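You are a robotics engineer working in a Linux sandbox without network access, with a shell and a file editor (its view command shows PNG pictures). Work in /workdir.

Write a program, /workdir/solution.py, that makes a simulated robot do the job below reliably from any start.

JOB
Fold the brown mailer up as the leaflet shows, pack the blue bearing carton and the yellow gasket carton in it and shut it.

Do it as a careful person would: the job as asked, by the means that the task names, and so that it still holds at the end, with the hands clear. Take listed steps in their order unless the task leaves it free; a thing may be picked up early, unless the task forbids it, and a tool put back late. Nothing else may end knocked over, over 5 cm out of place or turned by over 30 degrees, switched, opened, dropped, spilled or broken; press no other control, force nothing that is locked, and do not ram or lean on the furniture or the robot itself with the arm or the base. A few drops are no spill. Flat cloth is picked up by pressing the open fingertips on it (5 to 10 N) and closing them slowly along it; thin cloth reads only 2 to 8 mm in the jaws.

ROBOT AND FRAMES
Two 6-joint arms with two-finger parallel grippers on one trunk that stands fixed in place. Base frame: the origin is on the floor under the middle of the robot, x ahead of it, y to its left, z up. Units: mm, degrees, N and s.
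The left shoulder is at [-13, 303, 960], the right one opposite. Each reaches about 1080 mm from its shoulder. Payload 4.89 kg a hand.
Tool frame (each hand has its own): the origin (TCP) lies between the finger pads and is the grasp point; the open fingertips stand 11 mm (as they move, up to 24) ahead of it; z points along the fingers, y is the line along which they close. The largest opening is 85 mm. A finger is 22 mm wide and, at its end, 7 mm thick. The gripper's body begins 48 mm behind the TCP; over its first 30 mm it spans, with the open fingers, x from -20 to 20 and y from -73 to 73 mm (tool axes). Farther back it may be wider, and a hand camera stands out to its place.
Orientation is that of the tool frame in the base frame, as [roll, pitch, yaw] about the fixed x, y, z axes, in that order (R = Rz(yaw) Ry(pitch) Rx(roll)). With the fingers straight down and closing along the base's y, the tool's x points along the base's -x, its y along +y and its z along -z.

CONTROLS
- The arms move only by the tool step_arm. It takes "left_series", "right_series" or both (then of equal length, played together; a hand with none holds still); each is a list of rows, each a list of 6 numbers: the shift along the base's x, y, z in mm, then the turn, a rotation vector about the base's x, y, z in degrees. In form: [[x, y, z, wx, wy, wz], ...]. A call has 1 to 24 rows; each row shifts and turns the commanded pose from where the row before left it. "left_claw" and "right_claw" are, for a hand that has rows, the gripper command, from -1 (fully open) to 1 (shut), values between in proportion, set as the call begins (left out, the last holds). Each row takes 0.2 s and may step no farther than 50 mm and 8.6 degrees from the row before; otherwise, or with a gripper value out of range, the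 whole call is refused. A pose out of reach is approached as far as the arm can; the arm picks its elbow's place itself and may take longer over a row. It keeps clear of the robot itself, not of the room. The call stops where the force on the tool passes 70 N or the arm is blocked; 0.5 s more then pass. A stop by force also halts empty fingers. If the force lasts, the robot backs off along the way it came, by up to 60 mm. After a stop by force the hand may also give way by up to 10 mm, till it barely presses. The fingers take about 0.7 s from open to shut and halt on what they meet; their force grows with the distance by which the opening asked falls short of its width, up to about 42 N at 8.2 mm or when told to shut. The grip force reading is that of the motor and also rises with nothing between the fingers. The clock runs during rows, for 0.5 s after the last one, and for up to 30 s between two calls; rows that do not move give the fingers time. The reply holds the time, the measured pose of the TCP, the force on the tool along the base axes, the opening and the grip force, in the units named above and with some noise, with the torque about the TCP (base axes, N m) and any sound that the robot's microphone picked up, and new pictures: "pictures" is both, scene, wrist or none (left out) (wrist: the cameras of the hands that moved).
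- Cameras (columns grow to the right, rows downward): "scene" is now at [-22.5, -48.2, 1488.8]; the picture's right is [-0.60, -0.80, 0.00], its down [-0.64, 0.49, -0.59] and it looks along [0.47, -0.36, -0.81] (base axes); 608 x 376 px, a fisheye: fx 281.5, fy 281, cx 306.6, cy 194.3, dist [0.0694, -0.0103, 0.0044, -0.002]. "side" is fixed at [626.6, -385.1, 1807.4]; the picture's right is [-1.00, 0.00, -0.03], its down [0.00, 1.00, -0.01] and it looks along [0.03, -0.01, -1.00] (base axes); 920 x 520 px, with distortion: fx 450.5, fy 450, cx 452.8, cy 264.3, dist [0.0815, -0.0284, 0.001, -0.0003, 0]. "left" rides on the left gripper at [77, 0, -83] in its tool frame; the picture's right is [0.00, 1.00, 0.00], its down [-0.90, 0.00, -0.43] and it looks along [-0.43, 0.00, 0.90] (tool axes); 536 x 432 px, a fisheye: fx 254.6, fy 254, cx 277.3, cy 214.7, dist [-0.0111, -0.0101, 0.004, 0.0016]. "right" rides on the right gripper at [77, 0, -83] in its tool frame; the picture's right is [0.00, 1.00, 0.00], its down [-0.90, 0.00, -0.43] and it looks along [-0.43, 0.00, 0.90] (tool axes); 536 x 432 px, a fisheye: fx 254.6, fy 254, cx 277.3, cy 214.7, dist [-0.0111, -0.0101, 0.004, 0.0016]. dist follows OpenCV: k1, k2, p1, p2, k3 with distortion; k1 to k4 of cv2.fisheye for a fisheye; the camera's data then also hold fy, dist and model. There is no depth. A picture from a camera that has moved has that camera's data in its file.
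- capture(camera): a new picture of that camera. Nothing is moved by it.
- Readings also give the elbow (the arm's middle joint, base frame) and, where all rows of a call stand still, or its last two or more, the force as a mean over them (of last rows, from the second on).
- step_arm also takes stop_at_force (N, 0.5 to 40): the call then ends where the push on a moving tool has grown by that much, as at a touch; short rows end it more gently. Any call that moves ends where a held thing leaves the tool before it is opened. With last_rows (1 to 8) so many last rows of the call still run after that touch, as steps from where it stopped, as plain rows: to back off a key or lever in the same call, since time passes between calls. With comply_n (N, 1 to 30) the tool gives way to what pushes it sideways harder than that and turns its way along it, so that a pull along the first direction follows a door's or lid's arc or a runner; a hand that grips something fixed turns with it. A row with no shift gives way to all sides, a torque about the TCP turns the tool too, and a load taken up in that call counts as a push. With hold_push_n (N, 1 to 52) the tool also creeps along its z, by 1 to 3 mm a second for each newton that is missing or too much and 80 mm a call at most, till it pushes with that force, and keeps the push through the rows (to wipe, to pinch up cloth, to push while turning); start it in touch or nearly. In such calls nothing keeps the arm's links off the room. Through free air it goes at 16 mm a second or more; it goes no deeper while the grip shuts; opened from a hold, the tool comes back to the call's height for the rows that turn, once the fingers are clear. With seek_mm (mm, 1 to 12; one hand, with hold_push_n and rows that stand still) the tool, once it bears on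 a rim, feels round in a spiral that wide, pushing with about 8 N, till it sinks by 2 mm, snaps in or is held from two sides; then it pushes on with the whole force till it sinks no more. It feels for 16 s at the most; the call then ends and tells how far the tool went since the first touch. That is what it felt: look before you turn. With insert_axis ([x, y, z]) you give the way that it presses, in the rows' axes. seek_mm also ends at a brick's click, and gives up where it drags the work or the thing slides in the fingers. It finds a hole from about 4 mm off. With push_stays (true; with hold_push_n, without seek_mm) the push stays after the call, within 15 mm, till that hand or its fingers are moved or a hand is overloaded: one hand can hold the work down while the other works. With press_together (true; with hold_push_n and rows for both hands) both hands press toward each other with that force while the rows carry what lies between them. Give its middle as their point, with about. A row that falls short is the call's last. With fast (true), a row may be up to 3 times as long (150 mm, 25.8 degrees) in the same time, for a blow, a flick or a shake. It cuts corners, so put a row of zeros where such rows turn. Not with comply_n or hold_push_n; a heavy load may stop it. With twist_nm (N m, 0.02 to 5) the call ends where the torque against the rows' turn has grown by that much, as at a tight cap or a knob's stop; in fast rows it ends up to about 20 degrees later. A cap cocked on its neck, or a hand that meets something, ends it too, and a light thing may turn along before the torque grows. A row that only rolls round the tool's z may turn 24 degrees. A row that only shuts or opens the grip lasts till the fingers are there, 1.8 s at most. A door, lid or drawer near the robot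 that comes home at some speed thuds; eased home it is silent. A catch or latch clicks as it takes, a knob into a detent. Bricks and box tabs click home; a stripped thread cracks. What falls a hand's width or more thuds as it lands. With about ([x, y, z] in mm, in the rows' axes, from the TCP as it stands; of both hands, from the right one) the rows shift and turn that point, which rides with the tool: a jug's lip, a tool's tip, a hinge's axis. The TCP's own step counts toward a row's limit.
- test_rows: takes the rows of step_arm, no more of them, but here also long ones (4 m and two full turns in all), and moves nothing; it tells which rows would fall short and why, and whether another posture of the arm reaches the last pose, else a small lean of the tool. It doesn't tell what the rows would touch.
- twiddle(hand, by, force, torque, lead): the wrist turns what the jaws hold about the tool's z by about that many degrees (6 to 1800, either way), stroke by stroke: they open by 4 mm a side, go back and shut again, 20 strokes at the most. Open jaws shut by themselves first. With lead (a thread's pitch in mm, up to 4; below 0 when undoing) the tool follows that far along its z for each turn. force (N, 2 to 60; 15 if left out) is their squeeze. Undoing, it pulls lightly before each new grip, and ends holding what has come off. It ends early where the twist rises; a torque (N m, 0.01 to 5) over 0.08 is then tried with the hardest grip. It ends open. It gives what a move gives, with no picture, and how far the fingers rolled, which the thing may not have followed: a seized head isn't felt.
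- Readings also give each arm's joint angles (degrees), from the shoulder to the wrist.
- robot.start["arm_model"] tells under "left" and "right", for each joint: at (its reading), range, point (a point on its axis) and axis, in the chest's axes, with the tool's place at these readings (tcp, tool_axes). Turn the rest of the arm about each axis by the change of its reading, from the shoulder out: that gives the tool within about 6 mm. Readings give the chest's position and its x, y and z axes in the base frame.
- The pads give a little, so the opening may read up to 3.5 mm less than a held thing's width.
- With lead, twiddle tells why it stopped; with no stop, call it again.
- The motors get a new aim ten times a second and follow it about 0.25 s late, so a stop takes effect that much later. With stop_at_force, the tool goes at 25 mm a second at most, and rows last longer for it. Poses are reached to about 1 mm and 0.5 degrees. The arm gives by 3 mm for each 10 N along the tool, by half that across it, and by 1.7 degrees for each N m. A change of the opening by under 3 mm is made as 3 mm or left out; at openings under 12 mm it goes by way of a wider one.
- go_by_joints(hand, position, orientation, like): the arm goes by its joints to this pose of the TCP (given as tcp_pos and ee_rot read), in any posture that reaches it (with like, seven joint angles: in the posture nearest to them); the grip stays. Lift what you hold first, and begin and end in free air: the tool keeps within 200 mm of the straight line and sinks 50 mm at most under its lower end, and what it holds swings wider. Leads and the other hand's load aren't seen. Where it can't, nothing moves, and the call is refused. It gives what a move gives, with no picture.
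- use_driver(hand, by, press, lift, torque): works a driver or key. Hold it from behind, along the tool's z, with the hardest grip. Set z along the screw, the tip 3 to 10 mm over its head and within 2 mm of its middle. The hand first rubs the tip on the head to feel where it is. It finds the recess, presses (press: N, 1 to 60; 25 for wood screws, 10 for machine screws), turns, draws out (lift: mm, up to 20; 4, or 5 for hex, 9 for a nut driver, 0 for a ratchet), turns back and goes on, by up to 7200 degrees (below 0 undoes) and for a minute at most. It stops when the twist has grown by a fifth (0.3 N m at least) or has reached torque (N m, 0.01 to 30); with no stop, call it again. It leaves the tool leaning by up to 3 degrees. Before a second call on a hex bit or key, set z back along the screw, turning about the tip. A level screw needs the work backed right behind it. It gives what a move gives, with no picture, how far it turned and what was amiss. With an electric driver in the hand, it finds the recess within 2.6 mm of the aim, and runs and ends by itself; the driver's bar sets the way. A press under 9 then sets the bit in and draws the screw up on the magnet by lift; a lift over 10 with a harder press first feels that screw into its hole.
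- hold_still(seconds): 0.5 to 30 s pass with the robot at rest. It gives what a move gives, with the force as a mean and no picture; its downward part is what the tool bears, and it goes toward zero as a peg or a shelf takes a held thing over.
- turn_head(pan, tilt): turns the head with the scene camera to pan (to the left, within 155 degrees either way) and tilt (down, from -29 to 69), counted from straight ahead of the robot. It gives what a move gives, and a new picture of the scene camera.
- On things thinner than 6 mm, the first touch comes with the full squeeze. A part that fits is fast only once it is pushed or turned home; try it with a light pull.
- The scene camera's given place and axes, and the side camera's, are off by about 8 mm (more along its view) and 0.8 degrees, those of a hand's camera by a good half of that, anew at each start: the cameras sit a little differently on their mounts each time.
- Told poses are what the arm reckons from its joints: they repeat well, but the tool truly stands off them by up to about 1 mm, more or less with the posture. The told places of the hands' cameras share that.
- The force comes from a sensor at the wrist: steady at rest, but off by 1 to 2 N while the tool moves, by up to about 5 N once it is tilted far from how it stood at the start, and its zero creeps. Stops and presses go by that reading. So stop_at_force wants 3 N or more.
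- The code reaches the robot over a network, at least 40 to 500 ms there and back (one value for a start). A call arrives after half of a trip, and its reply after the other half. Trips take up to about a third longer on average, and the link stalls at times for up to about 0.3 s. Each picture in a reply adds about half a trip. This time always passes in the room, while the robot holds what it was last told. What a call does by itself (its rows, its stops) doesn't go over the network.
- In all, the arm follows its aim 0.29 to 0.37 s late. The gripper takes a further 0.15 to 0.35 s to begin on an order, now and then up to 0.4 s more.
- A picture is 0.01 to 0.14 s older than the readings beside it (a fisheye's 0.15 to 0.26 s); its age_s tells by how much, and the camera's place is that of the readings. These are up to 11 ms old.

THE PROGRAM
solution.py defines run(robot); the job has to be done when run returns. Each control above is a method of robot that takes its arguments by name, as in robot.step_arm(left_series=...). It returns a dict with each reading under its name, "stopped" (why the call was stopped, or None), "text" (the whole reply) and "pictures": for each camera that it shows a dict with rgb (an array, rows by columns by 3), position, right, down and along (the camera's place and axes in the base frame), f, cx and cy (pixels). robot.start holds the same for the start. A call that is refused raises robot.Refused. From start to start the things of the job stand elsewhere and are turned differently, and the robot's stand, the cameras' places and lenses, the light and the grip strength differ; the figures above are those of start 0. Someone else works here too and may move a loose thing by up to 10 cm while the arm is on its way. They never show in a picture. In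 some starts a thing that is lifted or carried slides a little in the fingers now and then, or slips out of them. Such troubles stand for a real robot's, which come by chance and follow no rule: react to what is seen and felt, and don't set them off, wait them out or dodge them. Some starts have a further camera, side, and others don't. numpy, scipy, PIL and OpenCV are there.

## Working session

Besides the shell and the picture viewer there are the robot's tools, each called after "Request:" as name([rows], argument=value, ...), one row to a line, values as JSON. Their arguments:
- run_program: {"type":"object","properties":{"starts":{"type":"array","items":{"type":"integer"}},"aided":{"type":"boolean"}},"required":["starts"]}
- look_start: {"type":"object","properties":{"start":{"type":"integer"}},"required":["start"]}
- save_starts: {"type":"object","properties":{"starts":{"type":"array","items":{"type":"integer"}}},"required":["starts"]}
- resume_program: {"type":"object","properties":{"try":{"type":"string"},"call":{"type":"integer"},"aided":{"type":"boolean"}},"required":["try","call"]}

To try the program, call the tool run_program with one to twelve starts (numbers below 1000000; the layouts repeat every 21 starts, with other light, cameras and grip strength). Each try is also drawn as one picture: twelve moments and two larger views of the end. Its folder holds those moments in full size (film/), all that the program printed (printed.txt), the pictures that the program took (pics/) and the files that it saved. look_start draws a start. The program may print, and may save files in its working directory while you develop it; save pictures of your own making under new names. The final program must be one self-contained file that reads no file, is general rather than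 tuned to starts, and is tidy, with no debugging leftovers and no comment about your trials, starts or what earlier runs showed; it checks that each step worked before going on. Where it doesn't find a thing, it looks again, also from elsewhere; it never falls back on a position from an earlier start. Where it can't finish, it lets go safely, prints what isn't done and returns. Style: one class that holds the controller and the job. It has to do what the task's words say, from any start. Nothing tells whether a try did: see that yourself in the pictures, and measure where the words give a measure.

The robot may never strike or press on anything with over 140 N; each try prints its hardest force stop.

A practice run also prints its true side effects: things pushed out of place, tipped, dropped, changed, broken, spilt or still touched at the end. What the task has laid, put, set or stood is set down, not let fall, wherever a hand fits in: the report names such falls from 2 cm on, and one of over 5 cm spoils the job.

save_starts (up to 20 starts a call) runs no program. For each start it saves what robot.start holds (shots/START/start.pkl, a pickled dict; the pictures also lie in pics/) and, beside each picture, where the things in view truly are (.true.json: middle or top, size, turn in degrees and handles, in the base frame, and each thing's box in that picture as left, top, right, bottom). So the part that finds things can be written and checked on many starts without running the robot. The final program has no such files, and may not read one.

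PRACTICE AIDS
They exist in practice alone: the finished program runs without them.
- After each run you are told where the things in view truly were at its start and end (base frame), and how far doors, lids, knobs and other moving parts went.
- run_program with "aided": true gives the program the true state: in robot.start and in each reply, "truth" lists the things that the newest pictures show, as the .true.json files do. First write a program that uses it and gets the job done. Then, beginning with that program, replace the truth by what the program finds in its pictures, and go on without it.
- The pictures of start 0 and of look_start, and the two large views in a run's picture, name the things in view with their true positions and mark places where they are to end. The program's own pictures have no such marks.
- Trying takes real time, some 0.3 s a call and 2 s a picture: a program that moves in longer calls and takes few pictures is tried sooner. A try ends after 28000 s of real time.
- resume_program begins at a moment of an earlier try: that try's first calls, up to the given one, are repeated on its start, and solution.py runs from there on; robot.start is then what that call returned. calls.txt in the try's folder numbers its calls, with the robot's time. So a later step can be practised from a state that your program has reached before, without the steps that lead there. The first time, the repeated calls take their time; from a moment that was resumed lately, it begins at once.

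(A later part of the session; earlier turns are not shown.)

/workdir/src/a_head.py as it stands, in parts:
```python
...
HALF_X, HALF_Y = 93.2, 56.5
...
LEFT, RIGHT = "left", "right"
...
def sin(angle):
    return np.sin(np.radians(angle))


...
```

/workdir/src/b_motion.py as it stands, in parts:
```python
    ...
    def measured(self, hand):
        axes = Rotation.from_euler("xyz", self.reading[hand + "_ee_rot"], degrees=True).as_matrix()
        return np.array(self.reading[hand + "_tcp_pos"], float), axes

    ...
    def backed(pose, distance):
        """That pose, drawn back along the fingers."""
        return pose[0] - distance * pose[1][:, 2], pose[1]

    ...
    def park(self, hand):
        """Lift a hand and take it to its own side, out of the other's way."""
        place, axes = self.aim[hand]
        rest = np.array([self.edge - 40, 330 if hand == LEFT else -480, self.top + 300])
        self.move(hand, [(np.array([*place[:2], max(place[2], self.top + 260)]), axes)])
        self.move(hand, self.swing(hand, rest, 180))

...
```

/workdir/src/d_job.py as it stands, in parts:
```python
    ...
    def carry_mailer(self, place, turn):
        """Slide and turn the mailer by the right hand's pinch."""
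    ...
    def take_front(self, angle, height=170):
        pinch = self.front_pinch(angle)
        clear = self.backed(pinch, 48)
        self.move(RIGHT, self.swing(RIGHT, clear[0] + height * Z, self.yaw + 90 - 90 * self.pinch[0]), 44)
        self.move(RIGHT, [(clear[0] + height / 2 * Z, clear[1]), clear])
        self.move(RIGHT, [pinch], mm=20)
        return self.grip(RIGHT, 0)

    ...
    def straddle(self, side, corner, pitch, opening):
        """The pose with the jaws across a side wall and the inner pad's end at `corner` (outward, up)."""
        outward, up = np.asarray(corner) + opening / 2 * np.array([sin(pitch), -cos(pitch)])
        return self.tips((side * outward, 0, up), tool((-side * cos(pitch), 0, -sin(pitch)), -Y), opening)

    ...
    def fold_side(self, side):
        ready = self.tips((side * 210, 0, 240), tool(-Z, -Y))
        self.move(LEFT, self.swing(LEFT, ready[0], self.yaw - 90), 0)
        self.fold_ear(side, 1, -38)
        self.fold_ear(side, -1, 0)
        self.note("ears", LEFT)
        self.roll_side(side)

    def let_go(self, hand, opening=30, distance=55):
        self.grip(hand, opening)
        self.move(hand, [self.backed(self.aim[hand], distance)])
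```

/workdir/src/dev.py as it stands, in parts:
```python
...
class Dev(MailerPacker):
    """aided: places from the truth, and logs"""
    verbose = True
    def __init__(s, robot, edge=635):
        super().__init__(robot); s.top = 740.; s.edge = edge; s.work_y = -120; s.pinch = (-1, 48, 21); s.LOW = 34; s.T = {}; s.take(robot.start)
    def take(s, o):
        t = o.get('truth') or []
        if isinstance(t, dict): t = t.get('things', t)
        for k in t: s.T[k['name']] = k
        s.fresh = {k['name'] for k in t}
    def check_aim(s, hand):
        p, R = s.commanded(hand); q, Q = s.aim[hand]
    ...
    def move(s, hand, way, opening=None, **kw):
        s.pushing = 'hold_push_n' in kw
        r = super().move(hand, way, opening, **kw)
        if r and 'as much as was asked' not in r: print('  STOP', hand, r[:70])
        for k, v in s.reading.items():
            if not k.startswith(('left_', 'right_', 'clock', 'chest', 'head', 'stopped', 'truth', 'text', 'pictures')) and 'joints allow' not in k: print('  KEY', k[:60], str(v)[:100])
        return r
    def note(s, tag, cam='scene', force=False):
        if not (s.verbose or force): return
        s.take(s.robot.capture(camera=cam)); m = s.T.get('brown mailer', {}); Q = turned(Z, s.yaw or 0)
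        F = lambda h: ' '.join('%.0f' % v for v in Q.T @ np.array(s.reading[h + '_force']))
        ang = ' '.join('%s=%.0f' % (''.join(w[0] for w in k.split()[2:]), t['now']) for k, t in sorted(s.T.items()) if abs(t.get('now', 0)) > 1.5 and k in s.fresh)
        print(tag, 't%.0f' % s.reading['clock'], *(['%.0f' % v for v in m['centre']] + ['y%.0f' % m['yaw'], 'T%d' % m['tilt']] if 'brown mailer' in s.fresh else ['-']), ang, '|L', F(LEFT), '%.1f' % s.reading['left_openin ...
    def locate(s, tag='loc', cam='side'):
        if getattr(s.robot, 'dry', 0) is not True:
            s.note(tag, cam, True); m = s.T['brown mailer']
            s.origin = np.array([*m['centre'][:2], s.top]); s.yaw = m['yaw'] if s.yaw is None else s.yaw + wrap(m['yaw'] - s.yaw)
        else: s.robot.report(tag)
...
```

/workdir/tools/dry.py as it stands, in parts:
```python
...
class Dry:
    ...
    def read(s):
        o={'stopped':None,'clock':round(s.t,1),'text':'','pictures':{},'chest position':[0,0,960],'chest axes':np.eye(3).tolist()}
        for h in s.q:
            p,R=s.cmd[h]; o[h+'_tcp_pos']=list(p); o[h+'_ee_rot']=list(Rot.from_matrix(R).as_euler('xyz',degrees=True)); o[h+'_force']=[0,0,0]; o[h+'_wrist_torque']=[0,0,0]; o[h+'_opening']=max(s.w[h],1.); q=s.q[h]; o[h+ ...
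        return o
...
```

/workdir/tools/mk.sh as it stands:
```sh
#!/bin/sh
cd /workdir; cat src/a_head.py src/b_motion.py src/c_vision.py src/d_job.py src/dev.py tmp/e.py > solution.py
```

```bash
cd /workdir; cat tools/dry.py tools/gp.py tools/cam.py tools/kin.py tools/m.py; cat tmp/e.py; tail -20 runs/037_start4/printed.txt; ls runs/037_start4 runs/037_start4/pics | head -40
```

```text
"""dry run of solution.py on kinematics only: python3 tools/dry.py edge"""
import sys; sys.path.insert(0,'/workdir/tools'); sys.path.insert(0,'/workdir')
from chk import *
import pickle,os
class Dry:
    dry=True
    def __init__(s,edge):
        s.edge=edge; s.q={}; s.cmd={}; s.w={'left':85,'right':85}; s.t=0
        for h,y in(('left',330),('right',-480)):
            s.cmd[h]=(np.array([edge-40,y,1040.]),frame((0,0,-1),x=(-1,0,0))); s.q[h]=A[h].ik(*s.cmd[h],A[h].at,200)[0]
        s.reset(); s.start=s.read(); s.start['arm_model']=pickle.load(open('/workdir/shots/0/start.pkl','rb'))['arm_model']
    def reset(s): s.m={}; s.bad={}
    def read(s):
        o={'stopped':None,'clock':round(s.t,1),'text':'','pictures':{},'chest position':[0,0,960],'chest axes':np.eye(3).tolist()}
        for h in s.q:
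            p,R=s.cmd[h]; o[h+'_tcp_pos']=list(p); o[h+'_ee_rot']=list(Rot.from_matrix(R).as_euler('xyz',degrees=True)); o[h+'_force']=[0,0,0]; o[h+'_wrist_torque']=[0,0,0]; o[h+'_opening']=max(s.w[h],1.); q=s.q[h]; o[h+'_joint angles']=[q[0],q[1],0,*q[2:]]
        return o
    def step_arm(s,**k):
        for h in s.q:
            if h+'_claw' in k: s.w[h]=42.5*(1-k[h+'_claw'])
            for r in k.get(h+'_series',[]):
                assert np.linalg.norm(r[:3])<=50 and np.linalg.norm(r[3:])<=8.6
                p,R=s.cmd[h]; s.cmd[h]=(p+r[:3],Rot.from_rotvec(r[3:],degrees=True).as_matrix()@R); s.t+=.2
                q,e=A[h].ik(*s.cmd[h],s.q[h]); jump=np.abs(q-s.q[h]).max(); s.q[h]=q; L=links(h,q); M=links(*[(g,s.q[g]) for g in s.q if g!=h][0])
                clr=(np.hypot(np.maximum(s.edge-L[:,0],0),np.maximum(L[:,2]-740,0))-L[:,3]).min()
                gap=(np.linalg.norm(L[:,None,:3]-M[None,:,:3],axis=2)-L[:,None,3]-M[None,:,3]).min()
                P=A[h].fk(q)[2]; near=(np.hypot(np.maximum(L[:60,0]-160,0),np.maximum(L[:60,2]-835,0))-L[:60,3]).min()
                v=np.r_[-e,-jump,clr,gap,near,min(q[4]%180,180-q[4]%180),np.minimum(q-A[h].rng[:,0],A[h].rng[:,1]-q)]
                s.m[h]=np.minimum(s.m.get(h,v),v)
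                if os.environ.get('V') and (gap<25 or near<12 or v[6:].min()<6 or clr<15):
                    D=np.linalg.norm(L[:,None,:3]-M[None,:,:3],axis=2)-L[:,None,3]-M[None,:,3]; i,j=np.unravel_index(D.argmin(),D.shape)
                    f=sys._getframe(); nm=[]
                    while f: nm.append('%s:%d'%(f.f_code.co_name,f.f_lineno)); f=f.f_back
                    nm=[n for n in nm if not n.startswith(('move','step_arm'))][0]
                    s.bad.setdefault((nm,h),[]).append((gap,near,v[6:].min(),clr,i//10,j//10))
        s.t+=.7
        return s.read()
    def capture(s,camera): return {'pictures':{}}
    def report(s,tag):
        for h,v in s.m.items(): print('%-14s t%4.0f %s err %4.1f jump %3.0f table %4.0f gap %4.0f body %4.0f sing %3.0f margins'%(tag,s.t,h[0],-v[0],-v[1],*v[2:6]),np.round(v[6:]).astype(int))
        for k,b in s.bad.items(): print('      ',k,np.round(np.min(b,0)[:4]),min(b)[4:])
        s.reset()
if __name__=='__main__':
    import solution
    for e in sys.argv[1:]:
        print('== edge',e); solution.run(Dry(int(e)))
"""gripper point cloud and distance to the mailer's panels"""
import sys; sys.path.insert(0,'/workdir')
import numpy as np, cv2, solution as S
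def box(x,y,z,st=3.5):
    g=np.meshgrid(*[np.linspace(a,b,int(abs(b-a)/st)+2) for a,b in(x,y,z)],indexing='ij'); m=np.zeros(g[0].shape,bool)
    m[[0,-1]]=m[:,[0,-1]]=m[:,:,[0,-1]]=True
    return np.stack(g,-1)[m]
def link(a,b,hx,r):
    a,b=np.array(a),np.array(b); u=(b-a)/np.linalg.norm(b-a); n=np.array([u[1],-u[0]]); P=box((-hx,hx),(-r,r),(-.7*r,np.linalg.norm(b-a)+.7*r))
    return np.c_[P[:,0],a+P[:,1:2]*n+P[:,2:]*u]
def cyl(r,z0,z1):
    t=np.linspace(0,6.28,40); return np.vstack([np.c_[q*np.cos(t),q*np.sin(t),np.full(40,z)] for z in np.arange(z0,z1+1,(z1-z0)/int((z1-z0)/7)) for q in ([r] if z<z1-1 else [r,.7*r])])
_c={}
def grip(w):
    w=round(w)
    if w in _c: return _c[w]
    jy=w/2+7.5; ang=np.arcsin((jy-13.2)/57.5); jz=60.9+57.5*np.cos(ang); th=np.radians(40.06)-ang
    fo=(jy+18,jz-6.5); dv=(30.6+31.5*np.cos(th)+3.76*np.sin(th),54.9+31.5*np.sin(th)-3.76*np.cos(th)); tip=jz+44.5
    parts={'pad':box((-11,11),(w/2,w/2+7.5),(tip-37.5,tip),2.5),'follower':np.vstack([link(fo,(jy,jz),11,6),link((jy+2,jz),(jy-1,jz+22),9,4)]),'coupler':np.vstack([link(fo,dv,13,6),link(dv,(30.6,54.9),7,7)]),'spring':link((13.2,60.9),(jy,jz),19.5,5.5)}
    parts={k:np.vstack([P,P*[1,-1,1]]) for k,P in parts.items()}
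    parts['body']=np.vstack([box((-20,20),(-38,38),(50,74),5),cyl(47,-20,56)]); parts['wrist']=cyl(50,-150,-20)
    parts['cam']=np.vstack([box((58,100),(-22,22),(18,62),6),box((30,70),(-15,15),(-10,20),6)])
    _c[w]={k:P-[0,0,139] for k,P in parts.items()}; return _c[w]
def segd(Q,poly):
    A=np.array(poly,float); B=np.roll(A,-1,0); D=B-A; V=Q[:,None]-A; t=np.clip((V*D).sum(2)/(D*D).sum(1),0,1)
    d=np.linalg.norm(V-t[...,None]*D,axis=2).min(1)
    with np.errstate(all='ignore'): c=((A[:,1]>Q[:,1:])!=(B[:,1]>Q[:,1:]))&(Q[:,:1]<A[:,0]+V[...,1]*D[:,0]/D[:,1])
    return np.where(c.sum(1)%2,-d,d)
def clear(pose,w,fold,lim=8,skip=()):
    """pose in the mailer's frame. {panel:(gap,part)}; negative = how deep"""
    p,R=pose; out={}; F=S.folded(fold); G={k:p+P@R.T for k,P in grip(w).items()}
    for name,(_,_,_,poly) in S.PANELS.items():
        if name in skip: continue
        A,t=F[name]; best=(99,'')
        for k,P in G.items():
            Q=(P-t)@A; h=Q[:,2]-1.4; m=np.abs(h)<30
            if not m.any(): continue
            Q=Q[m]; h=h[m]; d=segd(Q[:,:2],poly); g=np.hypot(np.maximum(d,0),np.maximum(np.abs(h)-1.4,0)).min()
            if g<1.5:
                i=d<0
                if i.any(): g=min(g,-min(h[i].max()+1.4,1.4-h[i].min(),-d[np.abs(h)<3].min() if (np.abs(h)<3).any() else 99))
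            if g<best[0]: best=(g,k)
        if best[0]<lim: out[name]=(round(best[0]),best[1])
    z=min((P[:,2].min(),k) for k,P in G.items())
    if z[0]<lim-3: out['floor']=(round(z[0]),z[1])
    return out
def gap(p1,w1,p2,w2):
    from scipy.spatial import cKDTree
    A,B=[np.vstack([p[0]+P@p[1].T for P in grip(w).values()]) for p,w in((p1,w1),(p2,w2))]
    return cKDTree(A).query(B)[0].min()
class R0:
    start={h+k:v for h in('left','right') for k,v in(('_ee_rot',[0,0,0]),('_tcp_pos',[0,0,0]))}
def packer():
    x=S.MailerPacker(R0()); x.origin=np.zeros(3); x.yaw=0; x.top=0; return x
import numpy as np, cv2, json, pickle, glob
def project(c,P):
    P=np.asarray(P,float); d=P-np.asarray(c['position'])
    x,y,z=d@np.asarray(c['right']),d@np.asarray(c['down']),d@np.asarray(c['along'])
    k=c.get('dist',[0]*5)
    if c.get('model')=='fisheye':
        r=np.hypot(x,y)+1e-9; t=np.arctan2(r,z); t2=t*t
        s=t*(1+t2*(k[0]+t2*(k[1]+t2*(k[2]+t2*k[3]))))/r; u,v=x*s,y*s
    else:
        a,b=x/z,y/z; r2=a*a+b*b; g=1+r2*(k[0]+r2*(k[1]+r2*k[4]))
        u=a*g+2*k[2]*a*b+k[3]*(r2+2*a*a); v=b*g+k[2]*(r2+2*b*b)+2*k[3]*a*b
    return np.stack([c['cx']+c['f']*u,c['cy']+c.get('fy',c['f'])*v],-1)
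def load(png):
    c=json.load(open(png[:-4]+'.json')); c['bgr']=cv2.imread(png); return c
def rectify(c,o,ex,ey,xr,yr,res):
    xs=np.arange(xr[0],xr[1],res); ys=np.arange(yr[1],yr[0],-res)
    P=np.asarray(o,float)+xs[None,:,None]*np.asarray(ex)+ys[:,None,None]*np.asarray(ey)
    uv=project(c,P).astype(np.float32)
    return cv2.remap(c['bgr'],uv[...,0],uv[...,1],cv2.INTER_CUBIC)
import numpy as np, pickle
from scipy.spatial.transform import Rotation as Rot
class Arm:
    def __init__(s,m,chest=(0,0,960)):
        k=[0,1,3,4,5,6]
        s.at=np.array(m['at'])[k]; s.rng=np.array(m['range'])[k]; s.pt=np.array(m['point'])[k]+chest
        s.ax=np.array(m['axis'])[k]; s.ax/=np.linalg.norm(s.ax,axis=1)[:,None]
        s.tcp=np.array(m['tcp'])+chest; s.R=np.array(m['tool_axes']).T
    def fk(s,q):
        R=np.eye(3); t=np.zeros(3); P=[];A=[]
        for i in range(6):
            p=R@s.pt[i]+t; a=R@s.ax[i]; P.append(p); A.append(a)
            th=np.radians(q[i]-s.at[i]); K=np.array([[0,-a[2],a[1]],[a[2],0,-a[0]],[-a[1],a[0],0]])
            W=np.eye(3)+np.sin(th)*K+(1-np.cos(th))*K@K
            R=W@R; t=W@(t-p)+p
        return R@s.tcp+t,R@s.R,np.array(P),np.array(A)
    def ik(s,p,R,q,n=40):
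        q=np.array(q,float)
        for _ in range(n):
            t,Q,P,A=s.fk(q)
            e=np.r_[p-t,300*Rot.from_matrix(R@Q.T).as_rotvec()]
            if np.linalg.norm(e)<.05: break
            J=np.vstack([np.cross(A,t-P).T,300*A.T])
            d=np.degrees(np.linalg.solve(J.T@J+25*np.eye(6),J.T@e)); q+=d*min(1,15/np.abs(d).max())
        return q,np.linalg.norm(e)
def arms(start=0):
    d=pickle.load(open(f'/workdir/shots/{start}/start.pkl','rb'))
    return {h:Arm(d['arm_model'][h]) for h in('left','right')}
import sys,cv2,glob,numpy as np
# m.py out scale file[:x0,y0,x1,y1] ...
out=sys.argv[1]; H=int(sys.argv[2]); ims=[]
for a in sys.argv[3:]:
    f,_,r=a.partition(':'); im=cv2.imread(sorted(glob.glob(f))[-1])
    if r: x0,y0,x1,y1=map(int,r.split(',')); im=im[y0:y1,x0:x1]
    ims.append(cv2.resize(im,(int(im.shape[1]*H/im.shape[0]),H),interpolation=cv2.INTER_CUBIC))
rows=[[]]
for im in ims:
    if rows[-1] and sum(i.shape[1] for i in rows[-1])+im.shape[1]>1500: rows.append([])
    rows[-1].append(im)
rows=[np.hstack(r) for r in rows]; W=max(r.shape[1] for r in rows)
cv2.imwrite(out,np.vstack([np.pad(r,((0,0),(0,W-r.shape[1]),(0,0))) for r in rows]))
def run(robot):
    import os
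    dry=getattr(robot,'dry',0) is True; x=Dev(robot, robot.edge if dry else 635); x.LOW=34
    x.work_y=int(os.environ.get('WY',-120)); YW=int(os.environ.get('YW',140)); DX=int(os.environ.get('DX',100))
    if dry: x.origin=np.array([x.edge+75,-120,740.]); x.yaw=-90; x.verbose=False
    x.locate('s'); x.park(LEFT); x.DRAG=20; x.DMM=12
    x.drag(-1,[(np.array([x.edge+68,-125,740.]),-90)]); x.locate('drag')
    x.raise_front(); x.locate('front')
    x.raise_back(); x.locate('back')
    x.carry_mailer((x.edge+DX,x.work_y),YW-x.yaw); x.locate('turned')
    x.fold_side(1); x.locate('right side')
    x.park(LEFT); x.let_go(RIGHT); x.locate('free')
    if dry:
        x.pinch=(1,int(os.environ.get('PX',36)),int(os.environ.get('PL',28))); x.take_front(90,40); x.carry_mailer((x.edge+DX,x.work_y),int(os.environ.get('Y2',320))-x.yaw); x.locate('turned')
        x.fold_side(-1); x.locate('left side')
s t264 715 -120 742 y140 T0 bw=84 fw=90 l=-6 rbe=90 rfe=90 riw=110 row=90 rwt=70 |L -6 4 3 9.2 |R 5 -1 1 2.6
leaned t270 713 -121 742 y141 T0 bw=84 fw=89 l=-6 rbe=90 rfe=90 riw=106 row=90 rwt=74 |L 2 -2 -2 14.9 |R -1 0 2 3.3
11 t273 714 -122 742 y141 T0 bw=84 fw=89 l=-6 rbe=90 rfe=90 riw=105 row=90 rwt=74 |L 4 -1 -1 11.6 |R -3 -1 2 3.3
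z19 t282 714 -122 742 y141 T0 bw=84 fw=90 l=-6 rbe=90 rfe=90 riw=101 row=90 rwt=78 |L 4 -1 4 11.6 |R -3 -1 1 3.3
  KEY heard click, click
z16 t284 714 -121 742 y141 T0 bw=88 fw=90 l=-6 rbe=90 rfe=90 riw=99 row=90 rwt=80 |L 5 -2 9 11.9 |R -3 -1 0 3.3
  OFF l [ 2.2 -2.6  2.6] 0.8 286.4 [-4.8  5.4 15.7]
z13 t286 715 -122 742 y141 T0 bw=88 fw=90 l=-6 rbe=90 rfe=90 riw=99 row=90 rwt=80 |L 7 -1 16 11.9 |R -4 -2 0 3.3
  OFF l [ 2.9 -3.1  3.8] 1.1 288.6 [-7.5  6.2 20.6]
z10 t289 715 -122 742 y141 T0 bw=88 fw=90 l=-6 rbe=90 rfe=90 riw=95 row=90 rwt=85 |L 10 0 21 12.5 |R -5 -2 -0 3.3
  OFF l [ 3.3 -3.1  4. ] 1.6 291.5 [-3.8  3.9 18.4]
open t292 715 -122 742 y141 T0 bw=88 fw=90 l=-6 rbe=90 rfe=90 riw=92 row=90 rwt=88 |L 5 -1 18 45.5 |R -6 -1 -1 3.3
up t293 714 -119 742 y140 T0 bw=88 fw=90 l=-6 rbe=90 rfe=90 riw=92 row=90 rwt=87 |L 0 -1 -1 45.5 |R 0 -1 1 2.6
later t293 714 -119 742 y140 T0 bw=88 fw=90 l=-6 rbe=90 rfe=90 riw=92 row=90 rwt=87 |L 0 -1 -1 45.5 |R 0 -1 1 2.6
runs/037_start4:
calls.txt
film
film.png
pics
printed.txt
solution.py

runs/037_start4/pics:
184_left.json
184_left.png
185_side.json
185_side.png
189_left.json
189_left.png
191_left.json
191_left.png
197_left.json
197_left.png
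199_left.json
199_left.png
202_left.json
202_left.png
204_left.json
204_left.png
206_left.json
206_left.png
208_left.json
208_left.png
211_left.json
211_left.png
```

```bash
cd /workdir; cat > tmp/e.py <<'EOF'
def run(robot):
    x=Dev(robot,635); x.yaw=140; x.locate('s')
    x.move(LEFT,[x.backed(x.aim[LEFT],70)])
    x.park(LEFT); x.let_go(RIGHT,30,48); x.locate('free')
    x.pinch=(1,36,28); x.move(RIGHT,[(x.aim[RIGHT][0]+40*Z,x.aim[RIGHT][1])]); print(x.take_front(90,40)); x.locate('took')
    x.carry_mailer((x.edge+100,-130),320-x.yaw); x.locate('turned')
    x.fold_side(-1); x.locate('left side')
    x.park(LEFT); x.locate('end')
EOF
tools/mk.sh
```

```text
(no output)
```

Request:
resume_program(try="runs/037_start4", call=171, aided=true)

```text
start 4: the program ran to its end; ended at 418 s after 60 calls; force stops 0; side effects: spares box front is still touched; picture: runs/038_start4/film.png
truly, at the start (base frame, mm): brown mailer middle [789.0, -264.0, 741.0], turned -86.0 degrees; blue bearing carton middle [809.0, 65.0, 749.0], turned 123.0 degrees; brown mailer inside top [793.0, -263.0, 743.0], turned -86.0 degrees; yellow gasket carton middle [760.0, -614.0, 750.0], turned 70.0 degrees; brown mailer left inner wall middle [777.0, -70.0, 741.0], turned to 0.0 degrees (shut 90.0, open 0.0); brown mailer left front ear middle [695.0, -154.0, 741.0], turned to -0.0 degrees (shut 90.0, open 0.0); brown mailer left wall top middle [779.0, -104.0, 741.0], turned to 0.0 degrees (shut 90.0, open 0.0); brown mailer left outer wall middle [781.0, -139.0, 741.0], turned to -0.0 degrees (shut 90.0, open 0.0); brown mailer right front ear middle [710.0, -384.0, 741.0], turned to -0.0 degrees (shut 90.0, open 0.0); brown mailer front wall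 middle [701.0, -269.0, 741.0], turned to 0.0 degrees (shut 90.0, open 0.0); brown mailer left back ear middle [868.0, -143.0, 741.0], turned to 0.0 degrees (shut 90.0, open 0.0); brown mailer right inner wall middle [801.0, -457.0, 741.0], turned to 0.0 degrees (shut 90.0, open 0.0); brown mailer right wall top middle [799.0, -423.0, 741.0], turned to 0.0 degrees (shut 90.0, open 0.0); brown mailer right outer wall middle [797.0, -388.0, 741.0], turned to -0.0 degrees (shut 90.0, open 0.0)
truly, at the end (base frame, mm): brown mailer middle [749.0, -132.0, 742.0], turned -49.0 degrees; blue bearing carton middle [800.0, 235.0, 749.0], turned 90.0 degrees; brown mailer inside top [752.0, -129.0, 743.0], turned -49.0 degrees; yellow gasket carton middle [760.0, -614.0, 750.0], turned 70.0 degrees; brown mailer right wall top middle [808.0, -200.0, 805.0], turned to 86.6 degrees (shut 90.0, open 0.0); brown mailer front wall middle [706.0, -169.0, 773.0], turned to 89.5 degrees (shut 90.0, open 0.0); brown mailer right inner wall middle [805.0, -197.0, 774.0], turned to 92.7 degrees (shut 90.0, open 0.0); brown mailer right outer wall middle [810.0, -202.0, 773.0], turned to 89.6 degrees (shut 90.0, open 0.0); brown mailer back wall middle [792.0, -95.0, 773.0], turned to 90.0 degrees (shut 90.0, open 0.0); brown mailer right lid wing middle [865.0, -170.0, 859.0], turned to 0.1 degrees (shut 90.0, open 0.0); brown mailer lid middle [797.0, -90.0, 859.0], turned to -6.7 degrees (shut 90.0, open 0.0); brown mailer left front ear middle [666.0, -84.0, 772.0], turned to 89.5 degrees (shut 90.0, open 0.0); brown mailer left wall top middle [690.0, -63.0, 806.0], turned to 69.6 degrees (shut 90.0, open 0.0); brown mailer left inner wall middle [693.0, -67.0, 776.0], turned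 to 108.0 degrees (shut 90.0, open 0.0); brown mailer left outer wall middle [688.0, -61.0, 773.0], turned to 89.8 degrees (shut 90.0, open 0.0); brown mailer left back ear middle [714.0, -43.0, 772.0], turned to 89.5 degrees (shut 90.0, open 0.0)
truly, parts that move: brown mailer left inner wall turns from 90 (shut) to 0 (open) degrees: 0 at the start, 0 to 108.9 on the way, 108 at the end; brown mailer left front ear turns from 90 (shut) to 0 (open) degrees: -0 at the start, -0 to 171.3 on the way, 89.5 at the end; brown mailer left wall top turns from 90 (shut) to 0 (open) degrees: 0 at the start, 0 to 99.2 on the way, 69.6 at the end; brown mailer left outer wall turns from 90 (shut) to 0 (open) degrees: -0 at the start, -0 to 90.5 on the way, 89.8 at the end; brown mailer right front ear turns from 90 (shut) to 0 (open) degrees: -0 at the start, -0 to 90.1 on the way, 89.5 at the end; brown mailer front wall turns from 90 (shut) to 0 (open) degrees: 0 at the start, 0 to 90.1 on the way, 89.5 at the end; brown mailer left back ear turns from 90 (shut) to 0 (open) degrees: 0 at the start, -34.8 to 172 on the way, 89.5 at the end; brown mailer right inner wall turns from 90 (shut) to 0 (open) degrees: 0 at the start, 0 to 110 on the way, 92.7 at the end
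=87 |L -1 1 2 55.4 |R -0 1 3 3.3
  KEY hardest press of base, trunk or arm so far 79 N
  KEY stops so far 1
squeeze 43 t384 749 -131 741 y-50 T0 bw=90 fw=90 lbe=92 lfe=92 liw=32 low=90 lwt=99 rfe=90 riw=93 row=90 rwt=87 |L -1 -0 1 43.9 |R -0 1 4 3.3
  STOP left stopped in row 4 (left hand): the held thing left the tool; the comman
  KEY hardest press of base, trunk or arm so far 79 N
  KEY stops so far 1
squeeze 31 t387 749 -131 742 y-50 T0 bw=90 fw=90 lbe=92 lfe=92 liw=54 low=90 lwt=99 rfe=90 riw=93 row=90 rwt=87 |L -1 -0 1 32.0 |R -1 1 1 3.3
  OFF l [ 2.6 -1.7  4.7] 1.6 389.8 [ 2.6 -3.  16.7]
  KEY hardest press of base, trunk or arm so far 79 N
  KEY stops so far 1
squeeze 23 t390 749 -132 741 y-50 T0 bw=90 fw=90 lbe=92 lfe=92 liw=62 low=90 lwt=98 rfe=90 riw=93 row=90 rwt=87 |L 4 0 17 27.7 |R 1 0 -1 3.3
  OFF l [ 1.2 -0.6  4.2] 0.3 394.5 [ 0.2  1.2 14.1]
  KEY hardest press of base, trunk or arm so far 79 N
  KEY stops so far 1
squeezed t394 750 -132 742 y-50 T0 fw=90 lbe=90 lfe=90 liw=109 low=90 lwt=70 rbe=90 rfe=90 riw=93 row=90 rwt=87 |L -1 1 14 11.9 |R -1 1 3 3.3
  OFF l [ 0.9 -0.4  8.8] 0.8 397.8 [-0.1  0.8 -0.5]
  KEY hardest press of base, trunk or arm so far 79 N
  KEY stops so far 1
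  OFF l [-0.5  0.8 -8.4] 1.1 400.7 [-0.8 -0.8 -1. ]
  KEY hardest press of base, trunk or arm so far 79 N
  KEY stops so far 1
  KEY hardest press of base, trunk or arm so far 79 N
  KEY stops so far 1
leaned t403 749 -132 742 y-49 T0 bw=90 fw=90 lbe=90 lfe=90 liw=109 low=90 lwt=70 rbe=90 rfe=90 riw=93 rwt=87 |L -0 -0 -0 11.6 |R 0 1 0 3.3
  OFF l [ 2.  -0.4  4.8] 1.2 405.9 [-5.3  4.2 17.9]
  KEY hardest press of base, trunk or arm so far 79 N
  KEY stops so far 1
pressed t406 749 -132 742 y-50 T0 bw=90 fw=90 lbe=91 lfe=90 liw=109 low=90 lwt=69 rbe=90 rfe=90 riw=93 rwt=87 |L -7 -1 18 11.2 |R 3 1 -1 3.3
  OFF l [ 0.1 -0.   9.7] 1.8 409.9 [-1.5 -0.8 -0.8]
  KEY hardest press of base, trunk or arm so far 79 N
  KEY stops so far 1
  OFF l [ 0.2  0.2 -9.5] 2.3 411.2 [-0.6 -0.9 -1.7]
  KEY hardest press of base, trunk or arm so far 79 N
  KEY stops so far 1
left side t411 749 -132 742 y-49 T0 bw=90 fw=90 lbe=90 lfe=90 liw=108 low=90 lwt=70 rbe=90 rfe=90 riw=93 rwt=87 |L 0 -1 -2 45.5 |R 0 1 0 3.3
  KEY hardest press of base, trunk or arm so far 79 N
  KEY stops so far 1
  KEY hardest press of base, trunk or arm so far 79 N
  KEY stops so far 1
end t417 749 -131 742 y-49 T0 bw=90 fw=90 lfe=90 liw=108 low=90 lwt=70 l=-7 rbe=90 rfe=90 riw=93 rwt=87 |L 0 0 -0 45.5 |R 0 1 1 3.3
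```

```bash
cd /workdir; grep -v "KEY hardest\|KEY stops" runs/038_start4/printed.txt; cat runs/038_start4/calls.txt | tail -100 | awk '{printf "%s %s %s; ", $1,$2,substr($4,1,4)}'; ls runs/038_start4/pics | grep png | tr '\n' ' '
```

```text
s t303 714 -119 742 y140 T0 bw=88 fw=90 l=-6 rbe=90 rfe=90 riw=92 row=90 rwt=87 |L 0 -1 -1 45.5 |R 1 -1 1 3.3
free t315 714 -119 741 y140 T0 bw=88 fw=90 lbe=-35 l=-6 rfe=90 rwt=87 |L 0 -0 -0 45.5 |R 1 -1 -0 30.0
  STOP right stopped in row 3 (right hand): the arm was blocked (forearm on somethi
  KEY the right forearm leant on something, up to 80 N 
  KEY the right forearm leant on something, up to 32 N 
5.9
took t329 734 -118 742 y149 T0 bw=91 fw=90 l=-5 rbe=90 rfe=90 riw=92 row=90 rwt=87 tf=-4 |L 0 -0 -1 45.5 |R -3 0 -1 5.9
  KEY the right forearm leant on something, up to 14 N 
turned t335 749 -132 741 y-50 T0 bw=90 fw=90 l=-7 rbe=90 rfe=90 riw=93 row=90 rwt=87 tf=-5 |L -0 0 -1 45.5 |R -0 1 2 3.3
ear pressed t347 752 -131 742 y-51 T0 bw=90 fw=89 lbe=172 l=-7 rbe=90 rfe=90 riw=93 row=90 rwt=87 |L -1 -2 -2 0.0 |R 0 2 4 3.3
ear pressed t358 749 -131 741 y-50 T0 bw=90 fw=89 lbe=93 lfe=171 rbe=90 rfe=90 riw=93 row=90 rwt=87 |L -1 1 -0 0.0 |R 1 -1 3 3.3
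ears t363 749 -131 741 y-50 T0 bw=90 fw=90 lbe=93 lfe=92 rbe=90 rfe=90 riw=93 rwt=87 |L -0 -1 -2 0.0 |R -0 -0 3 3.3
roll 45 t370 749 -131 742 y-49 T0 bw=90 fw=90 lbe=93 lfe=92 liw=7 low=40 lwt=8 rbe=90 rfe=90 riw=93 rwt=87 |L -2 -1 -3 55.4 |R -0 1 3 3.3
roll 90 t373 749 -131 742 y-50 T0 bw=90 fw=90 lbe=93 lfe=92 liw=5 low=87 lwt=6 rbe=90 rfe=90 riw=93 rwt=87 |L -1 -1 -2 55.4 |R 0 2 3 3.3
roll 120 t375 750 -132 742 y-50 T0 fw=89 lbe=93 lfe=92 liw=12 low=90 lwt=18 l=-7 rbe=90 rfe=90 riw=93 rwt=87 |L -3 0 -1 55.4 |R 1 1 3 3.3
roll 150 t377 750 -132 741 y-50 T0 fw=89 lbe=93 lfe=92 liw=13 low=90 lwt=48 l=-7 rbe=90 rfe=90 riw=93 rwt=87 |L -3 -1 0 55.4 |R 1 1 3 3.3
roll 180 t379 750 -132 741 y-50 T0 fw=89 lbe=93 lfe=92 liw=11 low=90 lwt=80 rbe=90 rfe=90 riw=93 row=90 rwt=87 |L -0 0 1 55.4 |R 1 1 3 3.3
roll 212 t381 749 -131 741 y-50 T0 bw=90 fw=90 lbe=93 lfe=92 liw=20 low=90 lwt=99 rfe=90 riw=93 row=90 rwt=87 |L -1 1 2 55.4 |R -0 1 3 3.3
squeeze 43 t384 749 -131 741 y-50 T0 bw=90 fw=90 lbe=92 lfe=92 liw=32 low=90 lwt=99 rfe=90 riw=93 row=90 rwt=87 |L -1 -0 1 43.9 |R -0 1 4 3.3
  STOP left stopped in row 4 (left hand): the held thing left the tool; the comman
squeeze 31 t387 749 -131 742 y-50 T0 bw=90 fw=90 lbe=92 lfe=92 liw=54 low=90 lwt=99 rfe=90 riw=93 row=90 rwt=87 |L -1 -0 1 32.0 |R -1 1 1 3.3
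  OFF l [ 2.6 -1.7  4.7] 1.6 389.8 [ 2.6 -3.  16.7]
squeeze 23 t390 749 -132 741 y-50 T0 bw=90 fw=90 lbe=92 lfe=92 liw=62 low=90 lwt=98 rfe=90 riw=93 row=90 rwt=87 |L 4 0 17 27.7 |R 1 0 -1 3.3
  OFF l [ 1.2 -0.6  4.2] 0.3 394.5 [ 0.2  1.2 14.1]
squeezed t394 750 -132 742 y-50 T0 fw=90 lbe=90 lfe=90 liw=109 low=90 lwt=70 rbe=90 rfe=90 riw=93 row=90 rwt=87 |L -1 1 14 11.9 |R -1 1 3 3.3
  OFF l [ 0.9 -0.4  8.8] 0.8 397.8 [-0.1  0.8 -0.5]
  OFF l [-0.5  0.8 -8.4] 1.1 400.7 [-0.8 -0.8 -1. ]
leaned t403 749 -132 742 y-49 T0 bw=90 fw=90 lbe=90 lfe=90 liw=109 low=90 lwt=70 rbe=90 rfe=90 riw=93 rwt=87 |L -0 -0 -0 11.6 |R 0 1 0 3.3
  OFF l [ 2.  -0.4  4.8] 1.2 405.9 [-5.3  4.2 17.9]
pressed t406 749 -132 742 y-50 T0 bw=90 fw=90 lbe=91 lfe=90 liw=109 low=90 lwt=69 rbe=90 rfe=90 riw=93 rwt=87 |L -7 -1 18 11.2 |R 3 1 -1 3.3
  OFF l [ 0.1 -0.   9.7] 1.8 409.9 [-1.5 -0.8 -0.8]
  OFF l [ 0.2  0.2 -9.5] 2.3 411.2 [-0.6 -0.9 -1.7]
left side t411 749 -132 742 y-49 T0 bw=90 fw=90 lbe=90 lfe=90 liw=108 low=90 lwt=70 rbe=90 rfe=90 riw=93 rwt=87 |L 0 -1 -2 45.5 |R 0 1 0 3.3
end t417 749 -131 742 y-49 T0 bw=90 fw=90 lfe=90 liw=108 low=90 lwt=70 l=-7 rbe=90 rfe=90 riw=93 rwt=87 |L 0 0 -0 45.5 |R 0 1 1 3.3
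132 243.5 step; 133 243.8 capt; 134 245.2 step; 135 247.6 step; 136 247.9 capt; 137 249.4 step; 138 251.8 step; 139 252.2 capt; 140 253.9 step; 141 256.3 step; 142 256.6 capt; 143 258.5 step; 144 260.9 step; 145 261.2 capt; 146 263.8 step; 147 264.1 capt; 148 264.6 capt; 149 267.1 step; 150 270.1 step; 151 270.4 capt; 152 272.6 step; 153 272.9 capt; 154 274.8 step; 155 276.6 step; 156 278.4 step; 157 280.1 step; 158 281.9 step; 159 282.2 capt; 160 284.1 step; 161 284.5 capt; 162 286.4 step; 163 286.7 capt; 164 288.6 step; 165 289.0 capt; 166 291.5 step; 167 291.9 capt; 168 293.2 step; 169 293.5 capt; 170 302.5 hold; 171 302.8 capt; 172 303.4 capt; 173 304.9 step; 174 306.7 step; 175 311.3 step; 176 313.6 step; 177 315.0 step; 178 315.3 capt; 179 316.6 step; 180 322.4 step; 181 324.4 step; 182 326.1 step; 183 328.6 step; 184 329.0 capt; 185 334.7 step; 186 335.0 capt; 187 338.1 step; 188 341.0 step; 189 346.6 step; 190 347.0 capt; 191 349.9 step; 192 351.3 step; 193 353.4 step; 194 358.2 step; 195 358.5 capt; 196 361.7 step; 197 363.0 step; 198 363.4 capt; 199 365.9 step; 200 369.5 step; 201 369.8 capt; 202 372.9 step; 203 373.2 capt; 204 375.0 step; 205 375.3 capt; 206 377.1 step; 207 377.4 capt; 208 379.1 step; 209 379.5 capt; 210 381.4 step; 211 381.7 capt; 212 383.9 step; 213 384.2 capt; 214 386.9 step; 215 387.2 capt; 216 389.8 step; 217 390.1 capt; 218 394.5 step; 219 394.8 capt; 220 397.8 step; 221 400.7 step; 222 402.7 step; 223 403.0 capt; 224 405.9 step; 225 406.2 capt; 226 409.9 step; 227 411.2 step; 228 411.6 capt; 229 413.5 step; 230 416.9 step; 231 417.2 capt; 212_left.png 213_side.png 220_side.png 227_side.png 229_side.png 234_scene.png 239_scene.png 242_left.png 245_left.png 247_left.png 249_left.png 251_left.png 254_left.png 256_left.png 258_left.png 260_left.png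 262_left.png 264_left.png 269_left.png 271_left.png 274_side.png 277_side.png 
```

View /workdir/runs/038_start4/film.png

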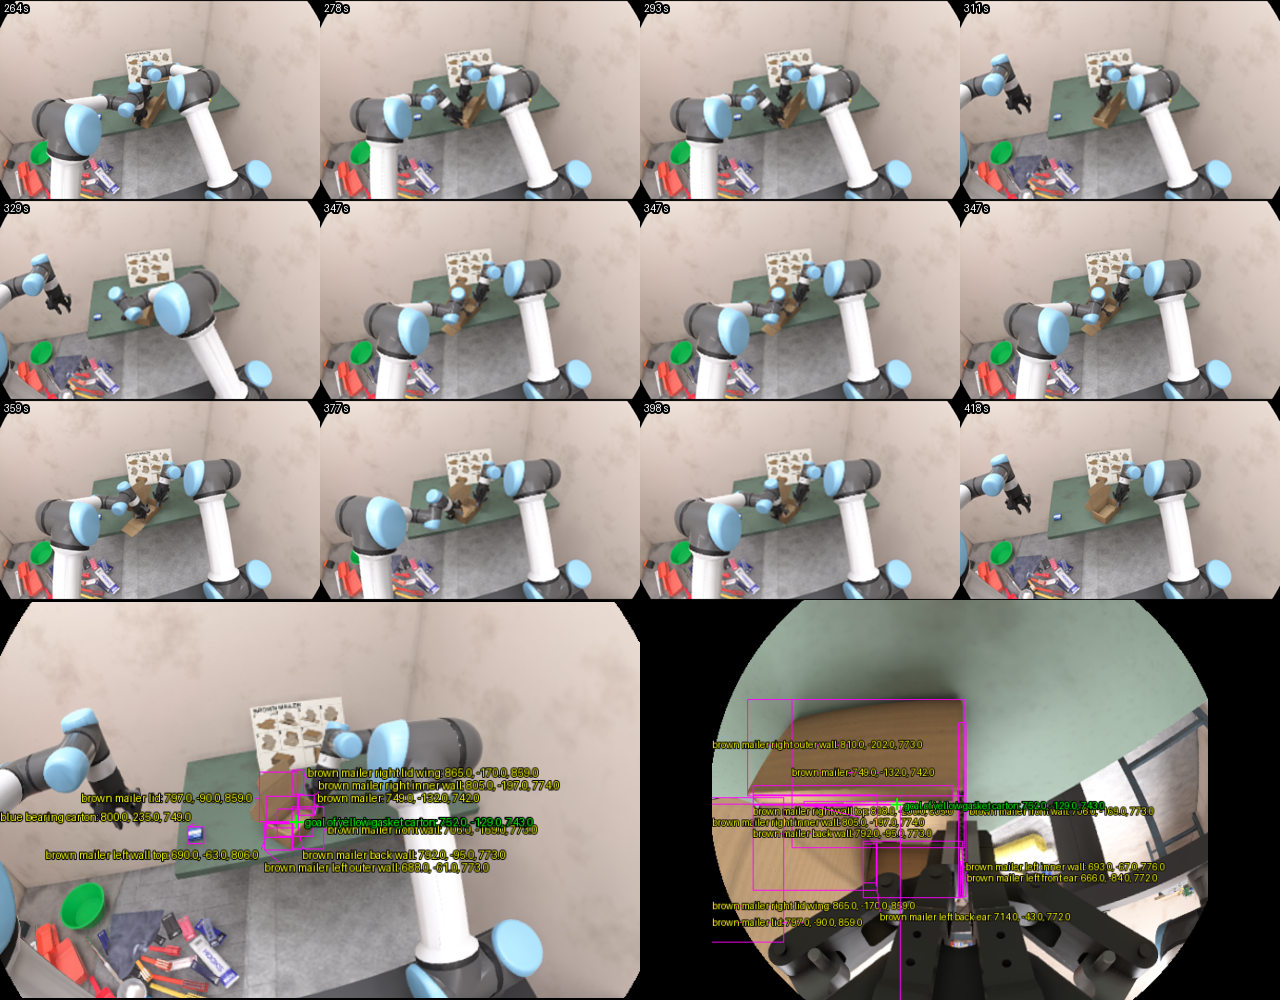

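```bash
cd /workdir
python3 - <<'EOF'
import re
p='/workdir/src/dev.py'; s=open(p).read()
s=s.replace("'text', 'pictures')) and 'joints allow' not in k","'text', 'pictures', 'hardest press', 'stops so far')) and 'joints allow' not in k")
s=s.replace("'%s=%.0f' % (''.join","s.fmt % (''.join").replace("    verbose = True\n","    verbose = True; fmt = '%s=%.0f'; only = ''\n").replace("and k in s.fresh)","and k in s.fresh and s.only in k)")
open(p,'w').write(s)
EOF
cat > tmp/e.py <<'EOF'
def run(robot):
    x=Dev(robot,635); x.yaw=310; x.locate('s','left'); x.fmt='%s=%.1f'; x.only='left'; side=-1
    x.check_aim=lambda h:None
    def go(tag,way,o,**k):
        if x.move(LEFT,way,o,**k): x.move(LEFT,way[-1:],o,**k)
        x.note(tag,LEFT); print('     off',x.measured(LEFT)[0]-x.aim[LEFT][0])
    for opening, height, pitch in ((43, 32, 90), (31, 20, 92), (23, 12, 95)):
        lean = 37 * sin(pitch - 90)
        go('sq %d'%opening,[x.straddle(side, (HALF_X + 2 - opening + lean, height), pitch, opening)], opening, mm=4)
    go('sq 14',[x.straddle(side, (HALF_X + 2 - 14 + 3, 12), 95, 14)], 14, mm=2,rest=2)
    go('sq 0',[x.straddle(side, (HALF_X + 2 - 11 + 2, 12), 93, 11)], 0, mm=2,rest=4)
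    go('open',[], 14, rest=4); print(x.reading['text'][:700])
    go('sq 0',[], 0, rest=4)
    go('open',[], 45, rest=4)
EOF
tools/mk.sh; cat tools/chk.py
```

```text
import sys; sys.path.insert(0,'/workdir/tools')
from kin import *
from lib0 import unit,frame,rot
from scipy.spatial.transform import Slerp
A=arms(0)
def links(h,q):
    t,R,P,Ax=A[h].fk(q); z=R[:,2]; w=P[5]-100*z
    sh=P[1]; el=P[2]; w1=P[3]; w2=P[4]
    u=unit(w2-w1); v=unit(w-w2)
    off=unit(sh-P[0]); fa=el+off*(np.dot(w1-el,off)); caps=[(fa,w1,58),(w1-50*u,w2,40),(w2-50*v,w,40),(w-50*z,P[5]+60*z,40),(P[5]+60*z-25*R[:,1],P[5]+60*z+25*R[:,1],38),(t+R@[40,0,-88],t+R@[77,0,-88],22),(sh+50*unit(sh-P[0]),el+50*unit(sh-P[0]),65),(el-130*unit(sh-P[0])*0,el+(P[0]-sh)*1.0,65)]
    return np.array([[*(a+(b-a)*k),r] for a,b,r in caps for k in np.linspace(0,1,10)])
def track(h,way,q=None,edge=635,other=None,name=''):
    q=A[h].at.copy() if q is None else q
    p0,R0=A[h].fk(q)[:2]; lo=q.copy(); hi=q.copy(); err=0; clr=1e9; gap=1e9
    for p,R in way:
        w=Rot.from_matrix(R@R0.T).as_rotvec(); n=int(max(1,np.linalg.norm(p-p0)/40,np.linalg.norm(w)/.15))
        for k in np.arange(1,n+1)/n:
            q,e=A[h].ik(p0+(p-p0)*k,Rot.from_rotvec(w*k).as_matrix()@R0,q); err=max(err,e); lo=np.minimum(lo,q); hi=np.maximum(hi,q)
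            L=links(h,q); d=np.hypot(np.maximum(edge-L[:,0],0),np.maximum(L[:,2]-740,0))-L[:,3]; clr=min(clr,d.min())
            if other is not None:
                M=links(*other); gap=min(gap,(np.linalg.norm(L[:,None,:3]-M[None,:,:3],axis=2)-L[:,None,3]-M[None,:,3]).min())
        p0,R0=p,R
    m=np.minimum(lo-A[h].rng[:,0],A[h].rng[:,1]-hi)
    print(f'{name:14s}{h[0]} err {err:5.1f} table {clr:4.0f} gap {min(gap,999):4.0f} margins',np.round(m).astype(int),'q5',int(lo[4]),int(hi[4]),'end',np.round(q).astype(int))
    return q
def BF(c,yaw):
    Q=rot([0,0,1],yaw); o=np.array([c[0],c[1],740.])
    return lambda p,R,L=23.5:(o+Q@np.array(p,float)-Q@R[:,2]*L,Q@R)
c=lambda a:np.cos(np.radians(a)); s=lambda a:np.sin(np.radians(a))
```

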